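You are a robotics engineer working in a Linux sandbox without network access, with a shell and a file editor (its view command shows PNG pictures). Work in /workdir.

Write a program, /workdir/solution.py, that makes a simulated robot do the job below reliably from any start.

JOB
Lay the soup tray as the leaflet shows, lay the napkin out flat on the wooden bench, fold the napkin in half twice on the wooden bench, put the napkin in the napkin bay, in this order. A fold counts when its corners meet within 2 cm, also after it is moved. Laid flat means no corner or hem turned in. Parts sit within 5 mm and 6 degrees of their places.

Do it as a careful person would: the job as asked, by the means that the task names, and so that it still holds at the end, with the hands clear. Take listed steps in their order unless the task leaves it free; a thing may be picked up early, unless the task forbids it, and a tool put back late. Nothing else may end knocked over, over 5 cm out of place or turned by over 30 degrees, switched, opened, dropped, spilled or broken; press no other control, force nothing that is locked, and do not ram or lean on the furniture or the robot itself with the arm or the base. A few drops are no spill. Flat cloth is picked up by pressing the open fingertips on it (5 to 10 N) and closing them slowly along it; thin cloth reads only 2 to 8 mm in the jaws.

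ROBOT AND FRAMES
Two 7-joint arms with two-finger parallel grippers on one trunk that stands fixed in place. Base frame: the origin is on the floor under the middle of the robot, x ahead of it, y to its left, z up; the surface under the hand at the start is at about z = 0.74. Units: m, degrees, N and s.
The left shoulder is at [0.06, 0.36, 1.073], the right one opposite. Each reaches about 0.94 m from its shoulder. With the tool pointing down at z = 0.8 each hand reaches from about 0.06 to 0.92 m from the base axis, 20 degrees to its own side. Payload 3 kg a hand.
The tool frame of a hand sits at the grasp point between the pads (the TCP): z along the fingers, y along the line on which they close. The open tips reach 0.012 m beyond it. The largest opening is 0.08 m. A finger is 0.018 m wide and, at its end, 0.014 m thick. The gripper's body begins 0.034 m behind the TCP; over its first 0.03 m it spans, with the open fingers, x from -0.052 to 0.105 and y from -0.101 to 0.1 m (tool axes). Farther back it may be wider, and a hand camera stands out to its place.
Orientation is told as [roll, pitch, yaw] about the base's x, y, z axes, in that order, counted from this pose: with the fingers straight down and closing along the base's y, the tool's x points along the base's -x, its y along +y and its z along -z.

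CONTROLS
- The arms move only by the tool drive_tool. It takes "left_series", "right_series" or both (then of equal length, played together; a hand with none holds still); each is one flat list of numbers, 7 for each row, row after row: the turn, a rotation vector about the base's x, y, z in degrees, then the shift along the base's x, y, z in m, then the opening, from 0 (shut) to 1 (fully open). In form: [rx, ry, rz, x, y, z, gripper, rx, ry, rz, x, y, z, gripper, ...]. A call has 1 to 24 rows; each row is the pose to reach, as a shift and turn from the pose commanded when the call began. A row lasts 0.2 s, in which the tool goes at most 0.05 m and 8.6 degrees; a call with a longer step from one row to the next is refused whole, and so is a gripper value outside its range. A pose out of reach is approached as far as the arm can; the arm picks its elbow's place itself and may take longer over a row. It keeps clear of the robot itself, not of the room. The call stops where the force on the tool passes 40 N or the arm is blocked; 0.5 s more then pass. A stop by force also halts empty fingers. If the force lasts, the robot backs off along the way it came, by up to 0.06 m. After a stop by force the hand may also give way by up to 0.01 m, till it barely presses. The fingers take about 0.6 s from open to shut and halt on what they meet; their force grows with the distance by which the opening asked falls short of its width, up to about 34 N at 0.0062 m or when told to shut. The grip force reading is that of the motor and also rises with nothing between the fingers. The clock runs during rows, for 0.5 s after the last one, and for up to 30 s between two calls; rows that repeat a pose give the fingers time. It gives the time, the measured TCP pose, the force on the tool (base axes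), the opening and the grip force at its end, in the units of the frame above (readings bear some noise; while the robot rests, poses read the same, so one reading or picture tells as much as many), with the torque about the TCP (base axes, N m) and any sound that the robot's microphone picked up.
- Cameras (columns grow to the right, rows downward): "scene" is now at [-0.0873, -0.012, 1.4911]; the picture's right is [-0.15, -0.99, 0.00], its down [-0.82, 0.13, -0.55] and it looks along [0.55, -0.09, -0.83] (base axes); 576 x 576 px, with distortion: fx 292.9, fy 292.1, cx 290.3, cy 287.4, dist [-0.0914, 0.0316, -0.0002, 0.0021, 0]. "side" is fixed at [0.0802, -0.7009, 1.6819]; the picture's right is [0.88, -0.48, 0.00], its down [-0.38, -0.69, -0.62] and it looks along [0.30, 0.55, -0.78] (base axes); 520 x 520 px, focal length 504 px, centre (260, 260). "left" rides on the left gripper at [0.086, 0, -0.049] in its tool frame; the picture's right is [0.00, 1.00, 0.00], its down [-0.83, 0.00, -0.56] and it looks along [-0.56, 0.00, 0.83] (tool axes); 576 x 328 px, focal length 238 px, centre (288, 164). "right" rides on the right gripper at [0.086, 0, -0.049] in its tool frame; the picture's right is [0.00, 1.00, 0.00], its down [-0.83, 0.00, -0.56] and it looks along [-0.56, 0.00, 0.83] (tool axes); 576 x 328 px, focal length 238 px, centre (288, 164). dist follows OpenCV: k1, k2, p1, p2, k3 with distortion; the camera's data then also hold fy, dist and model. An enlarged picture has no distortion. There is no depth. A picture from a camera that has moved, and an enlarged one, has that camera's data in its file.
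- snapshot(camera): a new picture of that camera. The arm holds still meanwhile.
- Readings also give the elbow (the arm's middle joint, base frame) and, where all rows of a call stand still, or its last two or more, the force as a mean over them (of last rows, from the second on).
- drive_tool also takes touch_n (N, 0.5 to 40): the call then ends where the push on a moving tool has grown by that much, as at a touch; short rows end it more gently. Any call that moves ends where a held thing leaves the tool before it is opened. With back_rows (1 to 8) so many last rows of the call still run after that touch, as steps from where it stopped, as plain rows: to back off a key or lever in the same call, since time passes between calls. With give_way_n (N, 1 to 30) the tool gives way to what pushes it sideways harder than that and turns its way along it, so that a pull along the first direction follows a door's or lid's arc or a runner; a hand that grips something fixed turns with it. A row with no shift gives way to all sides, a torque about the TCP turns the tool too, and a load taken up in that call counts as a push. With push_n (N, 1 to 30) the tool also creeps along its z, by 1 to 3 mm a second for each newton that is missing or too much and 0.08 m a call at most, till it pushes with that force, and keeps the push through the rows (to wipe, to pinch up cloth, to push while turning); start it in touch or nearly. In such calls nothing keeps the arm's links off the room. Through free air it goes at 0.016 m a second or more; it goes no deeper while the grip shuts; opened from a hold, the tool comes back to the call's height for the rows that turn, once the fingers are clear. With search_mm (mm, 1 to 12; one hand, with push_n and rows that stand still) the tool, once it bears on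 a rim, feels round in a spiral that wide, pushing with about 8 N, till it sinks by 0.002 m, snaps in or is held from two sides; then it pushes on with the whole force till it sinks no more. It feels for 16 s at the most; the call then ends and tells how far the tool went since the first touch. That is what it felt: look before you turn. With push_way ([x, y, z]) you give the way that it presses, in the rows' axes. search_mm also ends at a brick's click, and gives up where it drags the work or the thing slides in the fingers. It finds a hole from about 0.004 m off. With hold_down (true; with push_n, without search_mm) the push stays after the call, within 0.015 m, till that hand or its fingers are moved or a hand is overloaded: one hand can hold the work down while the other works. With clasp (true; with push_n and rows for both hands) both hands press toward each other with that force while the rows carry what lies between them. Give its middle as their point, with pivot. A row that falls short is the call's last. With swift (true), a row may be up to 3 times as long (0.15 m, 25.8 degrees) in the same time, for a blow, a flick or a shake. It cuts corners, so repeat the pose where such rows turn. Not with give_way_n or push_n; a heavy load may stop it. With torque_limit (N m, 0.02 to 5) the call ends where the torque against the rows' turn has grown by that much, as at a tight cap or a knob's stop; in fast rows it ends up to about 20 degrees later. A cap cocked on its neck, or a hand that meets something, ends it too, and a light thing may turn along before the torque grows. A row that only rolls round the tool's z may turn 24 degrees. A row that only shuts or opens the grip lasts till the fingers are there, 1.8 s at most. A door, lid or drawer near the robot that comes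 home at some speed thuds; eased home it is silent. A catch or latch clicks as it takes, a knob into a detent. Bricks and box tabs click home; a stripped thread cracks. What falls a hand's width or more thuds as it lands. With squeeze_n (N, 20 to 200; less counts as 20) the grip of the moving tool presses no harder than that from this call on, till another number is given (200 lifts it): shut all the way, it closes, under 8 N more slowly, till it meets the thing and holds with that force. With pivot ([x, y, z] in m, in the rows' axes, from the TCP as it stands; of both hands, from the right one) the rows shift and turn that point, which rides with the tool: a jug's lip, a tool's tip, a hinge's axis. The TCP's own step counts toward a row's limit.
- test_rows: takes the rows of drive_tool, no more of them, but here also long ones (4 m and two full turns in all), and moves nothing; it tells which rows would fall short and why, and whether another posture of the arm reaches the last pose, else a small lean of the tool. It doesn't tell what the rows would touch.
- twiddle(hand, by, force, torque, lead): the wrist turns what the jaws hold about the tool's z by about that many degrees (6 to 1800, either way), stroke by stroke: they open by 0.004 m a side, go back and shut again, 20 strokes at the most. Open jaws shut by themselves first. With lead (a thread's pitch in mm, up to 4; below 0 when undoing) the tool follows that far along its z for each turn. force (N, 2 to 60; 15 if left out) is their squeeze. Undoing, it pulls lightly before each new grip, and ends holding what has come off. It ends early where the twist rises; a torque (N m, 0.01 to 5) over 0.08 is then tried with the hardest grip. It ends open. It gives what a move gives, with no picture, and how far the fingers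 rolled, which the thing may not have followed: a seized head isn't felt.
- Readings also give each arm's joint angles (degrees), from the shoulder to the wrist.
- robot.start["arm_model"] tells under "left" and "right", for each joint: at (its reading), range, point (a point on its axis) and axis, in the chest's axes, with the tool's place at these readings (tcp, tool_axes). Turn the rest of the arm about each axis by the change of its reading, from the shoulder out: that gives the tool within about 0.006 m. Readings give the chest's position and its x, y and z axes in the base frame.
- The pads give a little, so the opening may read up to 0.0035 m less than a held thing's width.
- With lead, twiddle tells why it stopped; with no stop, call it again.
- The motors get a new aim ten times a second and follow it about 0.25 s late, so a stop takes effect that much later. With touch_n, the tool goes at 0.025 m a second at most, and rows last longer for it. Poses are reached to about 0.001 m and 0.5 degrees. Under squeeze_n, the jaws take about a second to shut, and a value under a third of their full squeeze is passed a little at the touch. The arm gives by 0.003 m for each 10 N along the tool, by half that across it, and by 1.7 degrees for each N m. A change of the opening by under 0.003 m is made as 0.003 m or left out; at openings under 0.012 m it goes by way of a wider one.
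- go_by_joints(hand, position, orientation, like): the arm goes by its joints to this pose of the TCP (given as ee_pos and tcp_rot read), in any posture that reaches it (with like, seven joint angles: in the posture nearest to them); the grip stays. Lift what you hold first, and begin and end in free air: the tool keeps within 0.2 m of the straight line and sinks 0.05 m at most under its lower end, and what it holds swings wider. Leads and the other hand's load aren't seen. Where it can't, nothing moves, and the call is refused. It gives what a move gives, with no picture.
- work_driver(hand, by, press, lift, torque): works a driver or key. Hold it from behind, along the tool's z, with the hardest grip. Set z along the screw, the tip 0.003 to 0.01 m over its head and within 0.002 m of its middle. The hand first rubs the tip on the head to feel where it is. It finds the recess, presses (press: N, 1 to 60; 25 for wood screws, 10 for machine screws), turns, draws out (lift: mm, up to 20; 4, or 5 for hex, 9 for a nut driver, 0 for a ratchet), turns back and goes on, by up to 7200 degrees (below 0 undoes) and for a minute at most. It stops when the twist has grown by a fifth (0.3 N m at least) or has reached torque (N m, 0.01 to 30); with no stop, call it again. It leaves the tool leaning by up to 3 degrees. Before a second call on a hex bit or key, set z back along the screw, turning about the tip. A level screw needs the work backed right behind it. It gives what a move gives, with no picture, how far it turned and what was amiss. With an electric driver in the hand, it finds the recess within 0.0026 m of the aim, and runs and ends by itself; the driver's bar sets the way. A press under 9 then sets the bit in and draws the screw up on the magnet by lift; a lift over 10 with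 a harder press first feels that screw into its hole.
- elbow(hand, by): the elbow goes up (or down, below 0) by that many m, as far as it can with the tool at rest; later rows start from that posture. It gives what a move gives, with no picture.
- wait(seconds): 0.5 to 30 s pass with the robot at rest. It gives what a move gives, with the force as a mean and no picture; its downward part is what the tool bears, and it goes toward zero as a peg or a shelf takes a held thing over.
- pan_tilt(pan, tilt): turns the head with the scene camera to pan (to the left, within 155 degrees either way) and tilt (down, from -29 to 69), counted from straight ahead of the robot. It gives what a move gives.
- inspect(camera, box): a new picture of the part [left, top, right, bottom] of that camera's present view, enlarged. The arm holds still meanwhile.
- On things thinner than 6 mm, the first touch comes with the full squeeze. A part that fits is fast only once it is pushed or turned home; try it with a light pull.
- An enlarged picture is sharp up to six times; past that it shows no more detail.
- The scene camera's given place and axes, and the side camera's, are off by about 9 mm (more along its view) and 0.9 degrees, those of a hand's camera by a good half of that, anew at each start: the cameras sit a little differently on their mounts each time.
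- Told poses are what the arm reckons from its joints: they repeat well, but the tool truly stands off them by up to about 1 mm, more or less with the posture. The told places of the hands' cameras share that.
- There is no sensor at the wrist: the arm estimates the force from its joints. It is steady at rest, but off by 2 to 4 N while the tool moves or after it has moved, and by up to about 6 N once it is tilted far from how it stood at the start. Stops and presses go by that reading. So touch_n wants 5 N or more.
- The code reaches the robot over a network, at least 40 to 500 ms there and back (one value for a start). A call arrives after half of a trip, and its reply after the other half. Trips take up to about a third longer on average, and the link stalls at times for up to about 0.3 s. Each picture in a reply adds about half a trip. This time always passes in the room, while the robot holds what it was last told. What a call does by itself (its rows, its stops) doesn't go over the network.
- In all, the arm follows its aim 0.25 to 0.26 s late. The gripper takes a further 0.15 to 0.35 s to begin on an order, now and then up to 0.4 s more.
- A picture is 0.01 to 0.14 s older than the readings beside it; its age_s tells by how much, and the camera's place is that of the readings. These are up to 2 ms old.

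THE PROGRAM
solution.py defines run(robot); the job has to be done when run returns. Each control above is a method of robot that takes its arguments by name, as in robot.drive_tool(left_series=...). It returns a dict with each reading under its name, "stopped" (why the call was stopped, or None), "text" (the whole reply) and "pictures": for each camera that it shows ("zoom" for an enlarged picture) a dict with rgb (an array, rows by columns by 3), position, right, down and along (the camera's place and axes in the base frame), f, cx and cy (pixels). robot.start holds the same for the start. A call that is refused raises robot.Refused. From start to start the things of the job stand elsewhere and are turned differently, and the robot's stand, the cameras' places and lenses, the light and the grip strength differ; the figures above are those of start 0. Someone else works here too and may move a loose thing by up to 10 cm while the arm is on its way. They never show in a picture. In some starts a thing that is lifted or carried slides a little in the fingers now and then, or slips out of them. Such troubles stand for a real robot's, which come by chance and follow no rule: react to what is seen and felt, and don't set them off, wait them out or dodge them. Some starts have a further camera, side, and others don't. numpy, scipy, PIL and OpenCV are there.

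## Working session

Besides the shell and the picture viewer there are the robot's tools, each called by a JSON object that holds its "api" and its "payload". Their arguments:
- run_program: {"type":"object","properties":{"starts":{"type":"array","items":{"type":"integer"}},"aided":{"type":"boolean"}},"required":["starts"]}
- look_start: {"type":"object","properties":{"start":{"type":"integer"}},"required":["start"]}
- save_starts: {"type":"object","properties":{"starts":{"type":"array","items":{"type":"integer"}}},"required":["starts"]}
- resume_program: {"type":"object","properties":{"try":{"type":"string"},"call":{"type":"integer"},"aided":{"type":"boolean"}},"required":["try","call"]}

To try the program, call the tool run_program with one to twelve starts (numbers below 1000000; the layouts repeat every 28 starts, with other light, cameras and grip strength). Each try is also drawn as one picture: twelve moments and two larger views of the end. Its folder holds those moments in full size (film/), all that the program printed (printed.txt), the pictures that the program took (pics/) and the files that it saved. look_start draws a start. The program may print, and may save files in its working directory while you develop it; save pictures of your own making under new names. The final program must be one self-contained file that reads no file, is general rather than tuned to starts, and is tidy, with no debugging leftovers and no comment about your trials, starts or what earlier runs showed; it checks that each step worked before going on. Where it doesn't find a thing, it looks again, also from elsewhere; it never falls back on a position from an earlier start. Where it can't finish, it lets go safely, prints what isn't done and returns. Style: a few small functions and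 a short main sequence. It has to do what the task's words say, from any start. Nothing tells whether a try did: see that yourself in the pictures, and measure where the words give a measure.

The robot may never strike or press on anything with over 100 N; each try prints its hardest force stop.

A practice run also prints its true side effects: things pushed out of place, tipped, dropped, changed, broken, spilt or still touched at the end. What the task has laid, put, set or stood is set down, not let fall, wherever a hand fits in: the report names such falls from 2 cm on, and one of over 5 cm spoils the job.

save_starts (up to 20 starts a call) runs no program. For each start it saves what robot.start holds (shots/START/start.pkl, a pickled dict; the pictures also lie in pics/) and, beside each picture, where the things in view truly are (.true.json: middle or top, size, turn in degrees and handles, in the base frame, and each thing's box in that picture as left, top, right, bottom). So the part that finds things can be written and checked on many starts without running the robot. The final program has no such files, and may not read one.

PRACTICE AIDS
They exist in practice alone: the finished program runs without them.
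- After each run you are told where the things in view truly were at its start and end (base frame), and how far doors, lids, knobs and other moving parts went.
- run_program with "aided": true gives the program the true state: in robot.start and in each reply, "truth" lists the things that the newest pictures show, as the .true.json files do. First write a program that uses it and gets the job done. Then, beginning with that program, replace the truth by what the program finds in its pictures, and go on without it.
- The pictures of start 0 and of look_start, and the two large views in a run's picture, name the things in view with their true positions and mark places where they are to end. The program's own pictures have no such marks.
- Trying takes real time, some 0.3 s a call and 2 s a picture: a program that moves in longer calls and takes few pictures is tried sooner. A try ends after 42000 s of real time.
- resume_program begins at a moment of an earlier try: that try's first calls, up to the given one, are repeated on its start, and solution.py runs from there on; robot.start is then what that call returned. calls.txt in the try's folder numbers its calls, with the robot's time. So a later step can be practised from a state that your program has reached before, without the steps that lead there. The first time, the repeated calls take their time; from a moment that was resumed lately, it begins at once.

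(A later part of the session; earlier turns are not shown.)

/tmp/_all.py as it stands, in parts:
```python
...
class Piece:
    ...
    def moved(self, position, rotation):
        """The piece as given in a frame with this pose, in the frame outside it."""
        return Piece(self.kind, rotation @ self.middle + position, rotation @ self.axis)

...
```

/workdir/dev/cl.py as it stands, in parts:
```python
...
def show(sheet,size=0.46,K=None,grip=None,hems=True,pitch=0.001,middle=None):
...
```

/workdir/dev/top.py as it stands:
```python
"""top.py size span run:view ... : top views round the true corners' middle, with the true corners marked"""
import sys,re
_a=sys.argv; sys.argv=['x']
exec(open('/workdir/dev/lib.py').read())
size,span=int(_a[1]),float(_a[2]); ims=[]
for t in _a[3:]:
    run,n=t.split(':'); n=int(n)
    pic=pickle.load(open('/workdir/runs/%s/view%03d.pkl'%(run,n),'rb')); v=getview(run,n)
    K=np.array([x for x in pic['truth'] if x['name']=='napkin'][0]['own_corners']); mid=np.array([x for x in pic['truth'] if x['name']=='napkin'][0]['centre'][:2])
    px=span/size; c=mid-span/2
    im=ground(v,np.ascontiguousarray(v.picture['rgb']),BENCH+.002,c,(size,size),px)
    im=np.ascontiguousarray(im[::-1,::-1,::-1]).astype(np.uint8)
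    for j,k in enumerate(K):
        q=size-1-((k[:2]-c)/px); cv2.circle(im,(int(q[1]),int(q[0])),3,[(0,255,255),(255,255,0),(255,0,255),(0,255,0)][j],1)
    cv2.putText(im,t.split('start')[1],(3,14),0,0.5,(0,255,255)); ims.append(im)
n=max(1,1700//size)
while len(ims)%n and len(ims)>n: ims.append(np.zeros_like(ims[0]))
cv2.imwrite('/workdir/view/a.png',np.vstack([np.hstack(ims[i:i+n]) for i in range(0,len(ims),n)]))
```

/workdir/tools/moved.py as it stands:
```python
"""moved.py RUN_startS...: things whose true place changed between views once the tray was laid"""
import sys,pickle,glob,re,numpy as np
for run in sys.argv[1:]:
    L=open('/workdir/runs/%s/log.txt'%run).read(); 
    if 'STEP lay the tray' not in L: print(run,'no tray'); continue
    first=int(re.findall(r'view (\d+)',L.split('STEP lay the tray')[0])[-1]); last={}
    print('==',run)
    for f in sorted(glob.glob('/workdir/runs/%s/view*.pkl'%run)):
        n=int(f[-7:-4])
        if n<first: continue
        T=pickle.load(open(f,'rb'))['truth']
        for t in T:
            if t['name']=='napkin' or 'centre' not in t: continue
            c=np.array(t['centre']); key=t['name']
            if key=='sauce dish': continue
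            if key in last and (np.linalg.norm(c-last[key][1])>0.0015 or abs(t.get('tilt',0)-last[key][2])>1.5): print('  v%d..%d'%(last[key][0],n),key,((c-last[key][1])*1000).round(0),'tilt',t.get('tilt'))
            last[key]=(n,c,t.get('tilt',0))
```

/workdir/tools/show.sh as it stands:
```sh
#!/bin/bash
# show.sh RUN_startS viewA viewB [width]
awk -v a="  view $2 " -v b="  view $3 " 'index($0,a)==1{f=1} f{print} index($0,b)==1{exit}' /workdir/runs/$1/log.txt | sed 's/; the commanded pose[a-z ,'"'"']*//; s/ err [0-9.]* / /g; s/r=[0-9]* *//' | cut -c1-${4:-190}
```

```bash
cd /workdir && for s in 0 1 3 7 12 15 20 21 22; do awk -v s=$s '/^fold 1/{f=1} f&&/^  go/{g=$0} f&&/^  (pinched|hang)/{sub(/.*\(l /,"",g); gsub(/ err [0-9.]* \[[^]]*\]/,"",g); k=$0; sub(/.* K /,"",k); print s,$1,g,k; if($1=="hang")f=0}' runs/083_start$s/log.txt; done | cut -c1-230 | sed 's/, / /g'
```

```text
0 pinched [0.7049 0.4427 0.7532] [-0.1 0 -129.3] 0.0022 18.5) (r [0.527 0.2269 0.7533] [-0.1 -0.4 50.9] 0.0022 23.3) [[618 133 741] [420 304 741] [616 534 741] [812 370 741]]
0 hang [0.7183 0.5025 0.9171] [-0.1 -0.1 -89.9] 0.002 18.3) (r [0.7192 0.2254 0.9186] [-23.6 -35.3 100.9] 0.0022 23.3) [[754 207 794] [688 228 793] [709 501 771] [716 501 767]]
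0 pinched [0.6496 0.4646 0.7533] [0.2 0.5 -118.8] 0.002 34.8) (r [0.5173 0.2242 0.7533] [-0.2 -0.3 61.2] 0.002 33.7) [[397 269 741] [545 524 748] [774 417 741] [629 157 743]]
0 hang [0.7185 0.499 0.9178] [-0.3 -0.3 -89.9] 0.002 33.5) (r [0.7191 0.2279 0.9183] [-25.7 -36.1 102.7] 0.002 33.8) [[730 207 795] [715 492 777] [723 509 771] [744 231 795]]
1 pinched [0.6371 0.3832 0.754] [0.1 0.3 -120.3] 0.0022 9.4) (r [0.4945 0.141 0.7524] [-0.1 -0.2 59.8] 0.002 18.3) [[604 63 741] [758 326 742] [536 457 741] [380 198 741]]
1 hang [0.7389 0.4615 0.9201] [-0.2 -0.1 -90.1] 0.0022 9.9) (r [0.7393 0.1831 0.9218] [-20.2 -32.2 98.8] 0.002 18.6) [[755 164 791] [736 466 770] [733 465 774] [714 179 795]]
3 pinched [0.6263 0.4447 0.7536] [0.2 0.3 -108.8] 0.002 35.5) (r [0.5351 0.1839 0.7528] [-0.5 -0.1 71.2] 0.002 27.2) [[752 418 741] [655 128 741] [408 211 746] [506 498 748]]
3 hang [0.7189 0.5113 0.9174] [-0.3 -0.1 -90.3] 0.002 35.1) (r [0.7194 0.2379 0.9198] [-29.6 -38.5 104.9] 0.002 27.4) [[717 513 769] [766 236 799] [727 222 791] [712 512 768]]
3 pinched [0.5915 0.4497 0.7536] [0 0 -107.3] 0.002 32.3) (r [0.5077 0.186 0.7526] [-0.2 -0.5 72.7] 0.002 23.8) [[466 508 742] [379 214 746] [626 140 741] [715 431 741]]
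3 hang [0.719 0.5124 0.9184] [0.1 -0.4 -89.9] 0.002 32.7) (r [0.7197 0.2369 0.9207] [-29.6 -38.6 104.8] 0.002 23.6) [[709 518 769] [743 233 794] [750 219 805] [723 513 771]]
3 pinched [0.6195 0.4406 0.7536] [-0.1 0.3 -109.8] 0.002 30.1) (r [0.522 0.1798 0.7528] [-0.1 -0.2 70] 0.002 27.6) [[502 503 742] [397 222 747] [641 122 741] [744 409 750]]
3 hang [0.7188 0.5123 0.9182] [0.1 0.1 -90] 0.002 30.1) (r [0.7196 0.2372 0.9209] [-30.1 -38.7 104.9] 0.002 27.1) [[720 517 768] [691 235 797] [742 226 796] [735 513 773]]
7 pinched [0.5814 0.3395 0.7534] [0 0.3 -130.4] 0.0021 20.7) (r [0.4015 0.1321 0.7537] [-0.1 -0.5 49.4] 0.0021 31) [[490 33 745] [316 210 741] [493 438 741] [688 262 744]]
7 hang [0.6981 0.4593 0.9189] [-0.2 -0.3 -90.2] 0.0021 20.4) (r [0.6994 0.1877 0.9207] [-8.5 -25.9 93.2] 0.0021 31.4) [[697 168 785] [679 203 798] [678 468 770] [694 463 770]]
12 pinched [0.6576 0.4244 0.7533] [0.2 0.3 -130.1] 0.0022 20.9) (r [0.4798 0.2134 0.7536] [0 -0.1 50.2] 0.0022 27.2) [[768 354 745] [574 126 741] [371 288 744] [572 508 762]]
12 hang [0.6789 0.4984 0.9187] [-0.3 -0.5 -90] 0.0022 20.7) (r [0.6797 0.2263 0.9212] [-10.2 -27.7 94] 0.0022 27.5) [[691 507 770] [692 222 795] [685 213 788] [667 504 775]]
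15 pinched [0.6099 0.4798 0.7537] [0.1 0.2 -120.1] 0.0019 39.7) (r [0.4688 0.2383 0.7538] [0.1 0.1 59.5] 0.002 28.2) [[576 160 743] [350 290 745] [502 557 743] [732 425 742]]
15 hang [0.6995 0.502 0.9188] [0.1 -0.3 -90.2] 0.0019 40.2) (r [0.6992 0.2261 0.9198] [-15.4 -31.4 96.8] 0.002 27.4) [[731 215 787] [686 205 794] [691 508 768] [699 507 768]]
15 pinched [0.612 0.4721 0.7537] [0.1 0.2 -121.2] 0.0019 39.7) [[574 157 743] [733 417 741] [509 552 741] [354 288 743]]
15 hang [0.6993 0.5004 0.9199] [0.2 -0.1 -89.7] 0.0019 39.8) (r [0.699 0.2267 0.9208] [-17.2 -32.3 98] 0.002 24.8) [[743 229 792] [707 508 770] [706 506 772] [717 213 794]]
20 pinched [0.6583 0.3977 0.7536] [-0.1 0.1 -128.9] 0.0022 22.6) (r [0.4828 0.1814 0.7536] [0.3 -0.3 51] 0.0022 21.8) [[571 85 741] [373 261 741] [570 493 741] [768 320 741]]
20 hang [0.6996 0.5045 0.9201] [0.2 0.1 -90.3] 0.0022 22.8) (r [0.6994 0.2291 0.9211] [-17.5 -32.5 97.6] 0.0022 21.3) [[724 217 786] [738 238 789] [696 511 769] [708 510 769]]
20 pinched [0.6517 0.3956 0.7534] [0 0.1 -128.5] 0.0022 23.4) (r [0.4792 0.1787 0.7532] [0 -0.4 51.7] 0.0022 19.6) [[565 86 741] [762 318 741] [562 486 741] [369 250 747]]
20 hang [0.6988 0.5039 0.9188] [0.1 0 -90] 0.0022 22.7) (r [0.6988 0.2289 0.9187] [-17.3 -32.5 97.7] 0.0022 19.4) [[700 214 793] [708 504 768] [706 508 774] [664 231 789]]
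20 pinched [0.6455 0.3886 0.7535] [0 0.2 -131.5] 0.0022 20.6) (r [0.4615 0.181 0.7536] [0.2 -0.4 48.9] 0.0022 21.7) [[542 78 741] [357 264 741] [565 487 742] [743 299 741]]
20 hang [0.6993 0.5034 0.9199] [0 -0.1 -90] 0.0022 20.3) (r [0.6995 0.2291 0.921] [-17.3 -32.4 97.5] 0.0022 21.5) [[702 213 789] [675 239 788] [690 512 772] [697 494 775]]
20 pinched [0.6551 0.3982 0.7534] [0.1 0.4 -128.3] 0.0022 12.6) (r [0.4817 0.1802 0.7535] [0.1 -0.2 51.7] 0.0022 15) [[573 84 742] [371 254 741] [568 485 741] [755 317 741]]
20 hang [0.6988 0.5053 0.9194] [-0.2 -0.3 -90.1] 0.0022 12.6) (r [0.6991 0.2275 0.9216] [-17.5 -32.5 97.8] 0.0022 14.8) [[704 215 785] [695 226 791] [698 507 774] [699 498 777]]
21 pinched [0.6881 0.4796 0.753] [-0.2 0.3 -119.4] 0.002 27.6) (r [0.5533 0.2394 0.7544] [0.1 -2.6 61] 0.002 27.8) [[581 557 741] [812 423 741] [656 163 741] [437 298 746]]
21 hang [0.699 0.5309 0.9191] [0.1 -0.3 -89.7] 0.002 27.9) (r [0.6995 0.2545 0.9192] [-27.2 -38.3 103.6] 0.002 27.2) [[697 536 771] [699 534 770] [707 244 794] [678 247 799]]
22 pinched [0.6254 0.4686 0.7526] [-0.1 0.1 -109.8] 0.0021 25) (r [0.5305 0.2067 0.7537] [0.2 -0.3 70.5] 0.0022 14) [[757 444 741] [652 158 742] [403 240 741] [514 521 741]]
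22 hang [0.6985 0.499 0.9204] [0.1 -0.2 -90] 0.002 25.5) (r [0.6998 0.2244 0.9217] [-15.6 -31.4 96.8] 0.0022 13.7) [[706 512 772] [747 243 795] [737 227 788] [705 500 779]]
```

```bash
cd /workdir
for s in 0 3 7 12 15 21 22; do grep -E "^  zoom|^STAGE [23]" runs/083_start$s/log.txt | awk -v s=$s '/zoom/{z=$2} /STAGE/{printf "083_start%s:%s ",s,z}'; done > /tmp/z.txt; cat /tmp/z.txt; python dev/top.py 280 0.24 $(cat /tmp/z.txt)
```

```text
083_start0:93 083_start0:98 083_start0:118 083_start0:123 083_start3:75 083_start3:80 083_start3:97 083_start3:102 083_start3:120 083_start3:125 083_start7:66 083_start7:71 083_start12:94 083_start12:99 083_start15:81 083_start15:86 083_start15:108 083_start15:113 083_start21:100 083_start21:105 083_start22:83 083_start22:88 
```

View /workdir/view/a.png

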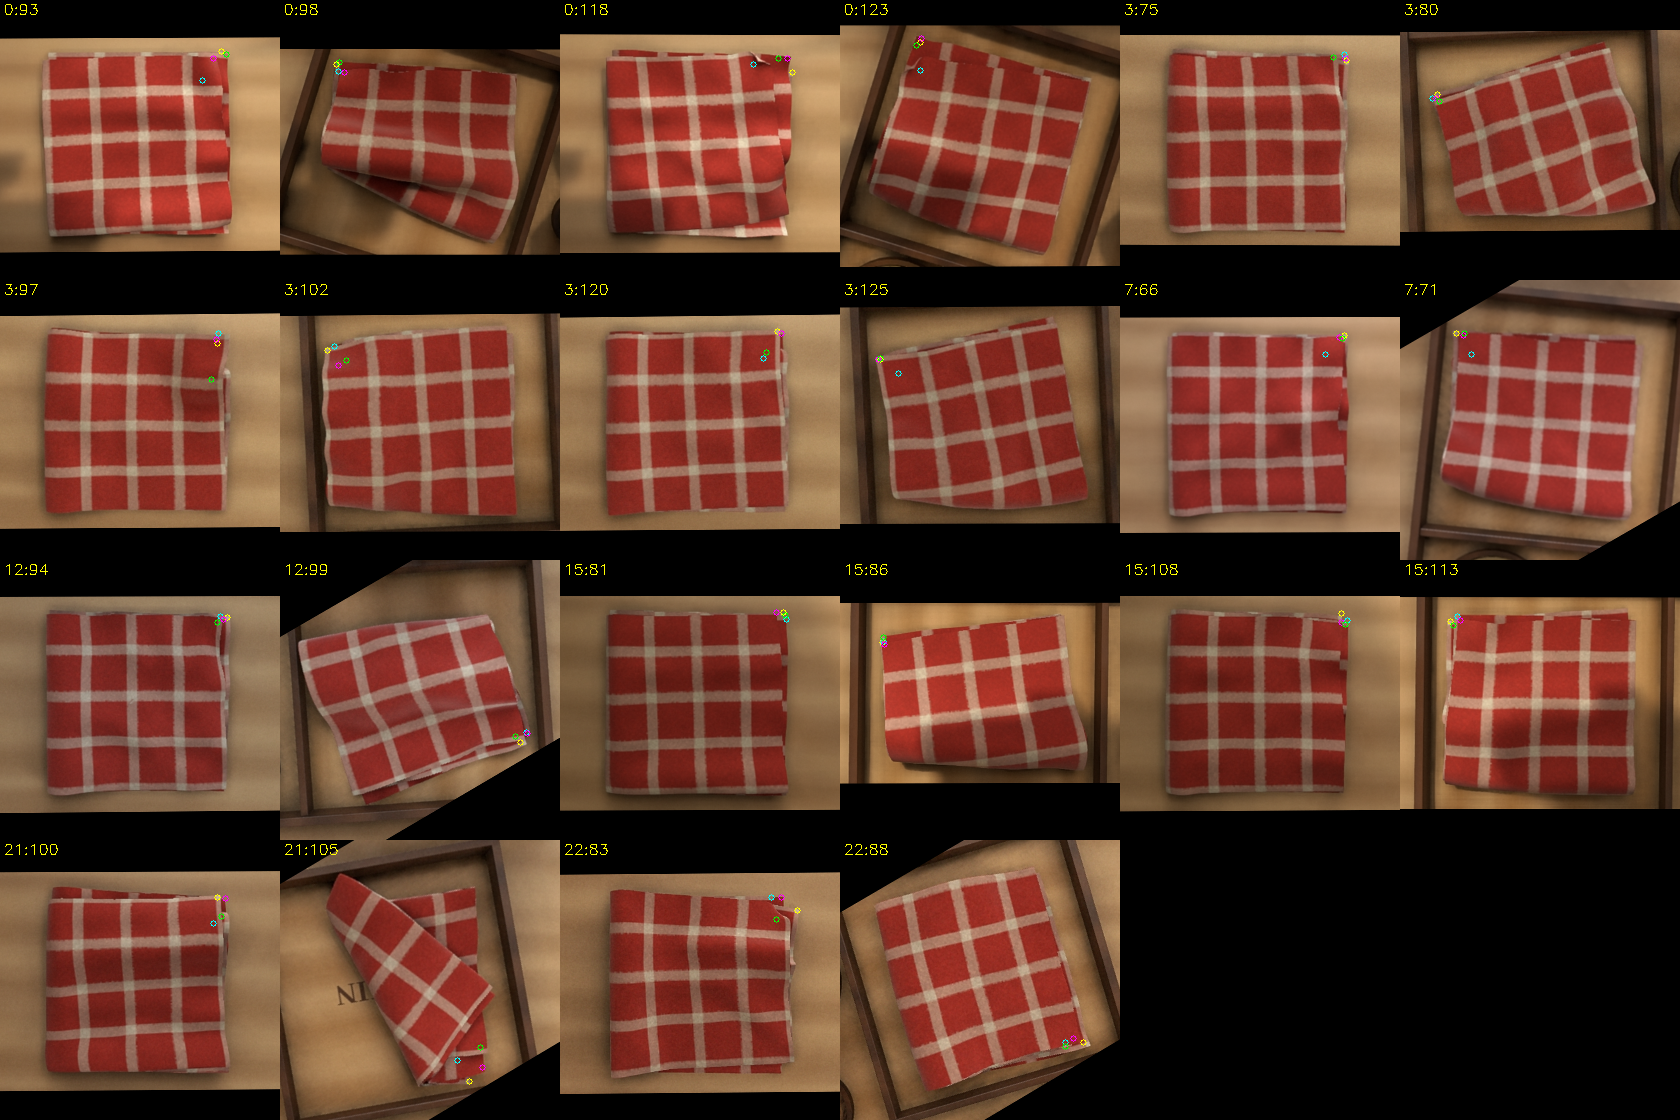

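```bash
cd /workdir && wc -l part/* && cat part/10_basics.py part/25_arms.py
```

```text
    69 part/10_basics.py
    98 part/20_views.py
   164 part/25_arms.py
   126 part/30_tray.py
    93 part/40_ware.py
   162 part/45_find.py
   238 part/50_bench.py
   228 part/60_laying.py
   101 part/70_napkin.py
   248 part/80_holding.py
   201 part/82_spreading.py
   200 part/85_folding.py
    39 part/90_main.py
  1967 total
"""Lay the soup tray, then spread the napkin, fold it twice and put it in the napkin bay."""
import contextlib
import copy
import itertools

import cv2
import numpy as np
from scipy.ndimage import gaussian_filter1d, map_coordinates, maximum_filter1d, uniform_filter1d
from scipy.optimize import least_squares
from scipy.spatial.transform import Rotation as Rot

BENCH = 0.74
UP = np.array([0.0, 0.0, 1.0])
DOWN = np.diag([-1.0, 1.0, -1.0])
HANDS = ("left", "right")


class Unfinished(Exception):
    """A step that could not be done."""


def require(condition, trouble):
    if not condition:
        raise Unfinished(trouble)


# ---------------------------------------------------------------- geometry

def unit(v):
    return v / (np.linalg.norm(v, axis=-1, keepdims=True) + 1e-12)


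def at(xy, z):
    return np.array([xy[0], xy[1], z])


def heading(v):
    return np.degrees(np.arctan2(v[1], v[0]))


def towards(degrees):
    return np.array([np.cos(np.radians(degrees)), np.sin(np.radians(degrees))])


def turn(axis, degrees):
    return Rot.from_rotvec(unit(np.asarray(axis, float)) * degrees, degrees=True).as_matrix()


def angle(a, b):
    return np.degrees(np.arccos(np.clip(unit(a) @ unit(b), -1, 1)))


def swing(a, b):
    """The smallest rotation that takes direction a to direction b."""
    axis = np.cross(a, b)
    return turn(axis if np.linalg.norm(axis) > 1e-9 else np.cross(a, [0.6, 0.8, 0.01]), angle(a, b))


def tool(yaw, pitch=0.0):
    """Fingers down, the camera towards yaw + 180; pitch raises the camera's side."""
    return turn(UP, yaw) @ turn([0, 1, 0], pitch) @ DOWN


def distance(a, b):
    return np.linalg.norm(np.subtract(a[:2], b[:2]))


def ramp(values, low, high):
    return np.clip((values - low) / (high - low), 0, 1)


# ---------------------------------------------------------------- the arms

SHOULDER = {"left": np.array([0.06, 0.36, 1.073]), "right": np.array([0.06, -0.36, 1.073])}
LENS, SIGHT = np.array([0.086, 0.0, -0.049]), unit(np.array([-0.56, 0.0, 0.83]))
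FULLY_OPEN = 0.08


def box(low, high, pitch=0.012):
    return np.array(list(itertools.product(*(np.linspace(a, b, int((b - a) / pitch) + 2) for a, b in zip(low, high)))))


BODY = np.vstack([box((-0.021, -0.102, -0.036), (0.021, 0.102, -0.035)), box((-0.02, -0.1, -0.105), (0.02, 0.1, -0.06), 0.04),
                  box((-0.053, -0.017, -0.08), (-0.03, 0.017, -0.035), 0.02), box((0.07, -0.016, -0.07), (0.104, 0.016, -0.042), 0.02),
                  box((-0.045, -0.045, -0.15), (0.045, 0.045, -0.11), 0.05), box((-0.08, -0.08, -0.24), (0.08, 0.08, -0.17), 0.08)])
FINGER = np.vstack([box((-0.009, 0, -0.008), (0.009, 0.014, 0.012), 0.007), box((-0.01, 0.008, -0.035), (0.01, 0.026, -0.024), 0.01)])


def fingers(opening):
    return [(FINGER + [0, opening / 2, 0]) * [1, side, 1] for side in (-1, 1)]


def hand_points(opening):
    return np.vstack([BODY, *fingers(opening)])


def yaw_and_lean(hand, position, rotation):
    """The tool's yaw, taken within the range of the arm's last joint, that range's middle, and the tool's lean."""
    lean = swing(-UP, rotation[:, 2])
    middle = heading(position - 0.2 * rotation[:, 2] - SHOULDER[hand]) + (45 if hand == "right" else -45)
    yaw = middle + (heading(-(lean.T @ rotation)[:, 0]) - middle + 180) % 360 - 180
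    return yaw, middle, Rot.from_matrix(lean).as_rotvec()


def stretch(hand, position, rotation):
    """How near the elbow is to fully bent or fully straight: 0 is easy, from 1 on the pose is out of reach."""
    wrist = position - 0.207 * rotation[:, 2] - SHOULDER[hand]
    along = wrist @ rotation[:, 2]
    span = np.hypot(along, np.linalg.norm(wrist - along * rotation[:, 2]) - 0.088)
    return max(0, (0.29 - span) / 0.06, (span - 0.64) / 0.065)


def strain(hand, position, rotation):
    """The same for the elbow and the last joint together."""
    yaw, middle, _ = yaw_and_lean(hand, position, rotation)
    return max(stretch(hand, position, rotation), (abs(yaw - middle) - 100) / 45)


def eased(hand, position, rotation):
    """The pose, leant towards or away from the shoulder as far as it takes to bring it well within reach."""
    across = np.cross(UP, position - SHOULDER[hand])
    for lean in sorted(range(-40, 41, 2), key=abs):
        if stretch(hand, position, turn(across, lean) @ rotation) < 0.75:
            return position, turn(across, lean) @ rotation
    return position, rotation


def between(hand, start, end, shares):
    """Poses on the way from start to end, turning the way round that the last joint allows."""
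    (yaw0, _, lean0), (yaw1, _, lean1) = yaw_and_lean(hand, *start[:2]), yaw_and_lean(hand, *end[:2])
    return [(start[0] + s * (end[0] - start[0]),
             Rot.from_rotvec(lean0 + s * (lean1 - lean0)).as_matrix() @ tool(yaw0 + s * (yaw1 - yaw0))) for s in shares]


def viewpoint(target, span, yaw, slant):
    """The tool's pose from which its camera looks at target, slant degrees off straight down."""
    rotation = tool(yaw, 34 - slant)
    return target - rotation @ (span * SIGHT + LENS), rotation


def as_rows(origin, way):
    """The numbers for drive_tool that lead from the origin's pose through these (position, rotation, opening)."""
    return [float(value) for position, rotation, opening in way for value in (
        *Rot.from_matrix(rotation @ origin[1].T).as_rotvec(degrees=True), *(position - origin[0]), np.clip(opening / FULLY_OPEN, 0, 1))]


class Arms:
    """The robot, its latest readings and what has been learnt of its hand cameras."""

    def __init__(self, robot):
        self.robot, self.state, self.misses = robot, dict(robot.start), 0
        self.opening = {hand: FULLY_OPEN for hand in HANDS}
        self.mount = {hand: np.zeros(6) for hand in HANDS}
        self.wood = {hand: np.array([0.22, 0.35]) for hand in HANDS}

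    def pose(self, hand):
        rotation = Rot.from_euler("xyz", self.state[hand + "_tcp_rot"], degrees=True).as_matrix() @ DOWN
        return np.array(self.state[hand + "_ee_pos"]), rotation

    def width(self, hand):
        return self.state[hand + "_gripper_width"]

    def path(self, goals, step, rows):
        """Rows of (position, rotation, opening) for each hand; None in a goal keeps what was before."""
        now = {hand: (*self.pose(hand), self.opening[hand]) for hand in goals[0]}
        path = {hand: [] for hand in now}
        for goal in goals:
            ends = {hand: tuple(a if b is None else b for a, b in itertools.zip_longest(now[hand], goal[hand])) for hand in now}
            count = rows
            for hand in now:
                sweep = [Rot.from_matrix(r) for _, r in between(hand, now[hand], ends[hand], np.linspace(0, 1, 7))]
                degrees = 6 * max(np.degrees((a.inv() * b).magnitude()) for a, b in zip(sweep, sweep[1:]))
                count = max(count, int(degrees / 8) + 1, int(np.linalg.norm(ends[hand][0] - now[hand][0]) / step) + 1)
            shares = np.arange(1, count + 1) / count
            for hand in now:
                openings = now[hand][2] + shares * (ends[hand][2] - now[hand][2])
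                path[hand] += [(*p, o) for p, o in zip(between(hand, now[hand], ends[hand], shares), openings)]
            now = ends
        return path

    def go(self, *goals, step=0.045, rows=1, hold=0, **options):
        """Drive through the goals, each {hand: (position, rotation, opening)}. Returns why it stopped, or None."""
        path = {hand: way + way[-1:] * hold for hand, way in self.path(goals, step, rows).items()}
        origin = {hand: self.pose(hand) for hand in path}
        for first in range(0, len(next(iter(path.values()))), 24):
            series = {}
            for hand, way in path.items():
                part = way[first:first + 24]
                series[hand + "_series"] = as_rows(origin[hand], part)
                origin[hand], self.opening[hand] = part[-1][:2], part[-1][2]
            self.state.update(self.robot.drive_tool(**series, **options))
            note_move(self, path, origin, options)  # DEV
            if self.state["stopped"]:
                return self.state["stopped"]
            if "push_n" not in options and not all(self.is_at(hand, *origin[hand]) for hand in path):
                return "fell short"
        return None

    def shut(self, hands):
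        """Shut the fingers till they grip with their full force."""
        for _ in range(4):
            if not self.go({hand: (None, None, 0.0) for hand in hands}, hold=2) and all(
                    self.state[hand + "_grip_force"] > 15 for hand in hands):
                return

    def is_at(self, hand, position, rotation):
        here, turned = self.pose(hand)
        return np.linalg.norm(here - position) < 0.008 and Rot.from_matrix(turned @ rotation.T).magnitude() < 0.06

    def repose(self, hand, position, rotation):
        """Go by the joints, through free air, into the arm's natural posture for this pose."""
        yaw, middle, _ = yaw_and_lean(hand, position, rotation)
        side = 1 if hand == "right" else -1
        like = [side * (middle - side * 45), 10, 0, 125, 0, 45, side * (middle - yaw) - 45]
        try:
            self.state.update(self.robot.go_by_joints(
                hand=hand, position=position.tolist(), like=[float(joint) for joint in like],
                orientation=Rot.from_matrix(rotation @ DOWN).as_euler("xyz", degrees=True).tolist()))
            note("repose", hand, position, self.state[hand + "_joint angles"])  # DEV
        except self.robot.Refused:
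            note("repose refused", hand, position)  # DEV
            return False
        return self.is_at(hand, position, rotation)

    def look(self, hand, part=None):
        """A picture by this hand's camera, or an enlarged part of one, with its own fingers masked out."""
        reply = self.robot.snapshot(camera=hand) if part is None else self.robot.inspect(camera=hand, box=part)
        view = View(reply["pictures"][hand if part is None else "zoom"], self.mount[hand], self.wood[hand])
        position, rotation = self.pose(hand)
        for finger in fingers(self.width(hand)):
            view.free &= ~view.cover(finger @ rotation.T + position, 7)
        note_view(self, hand, reply, view)  # DEV
        return view
```

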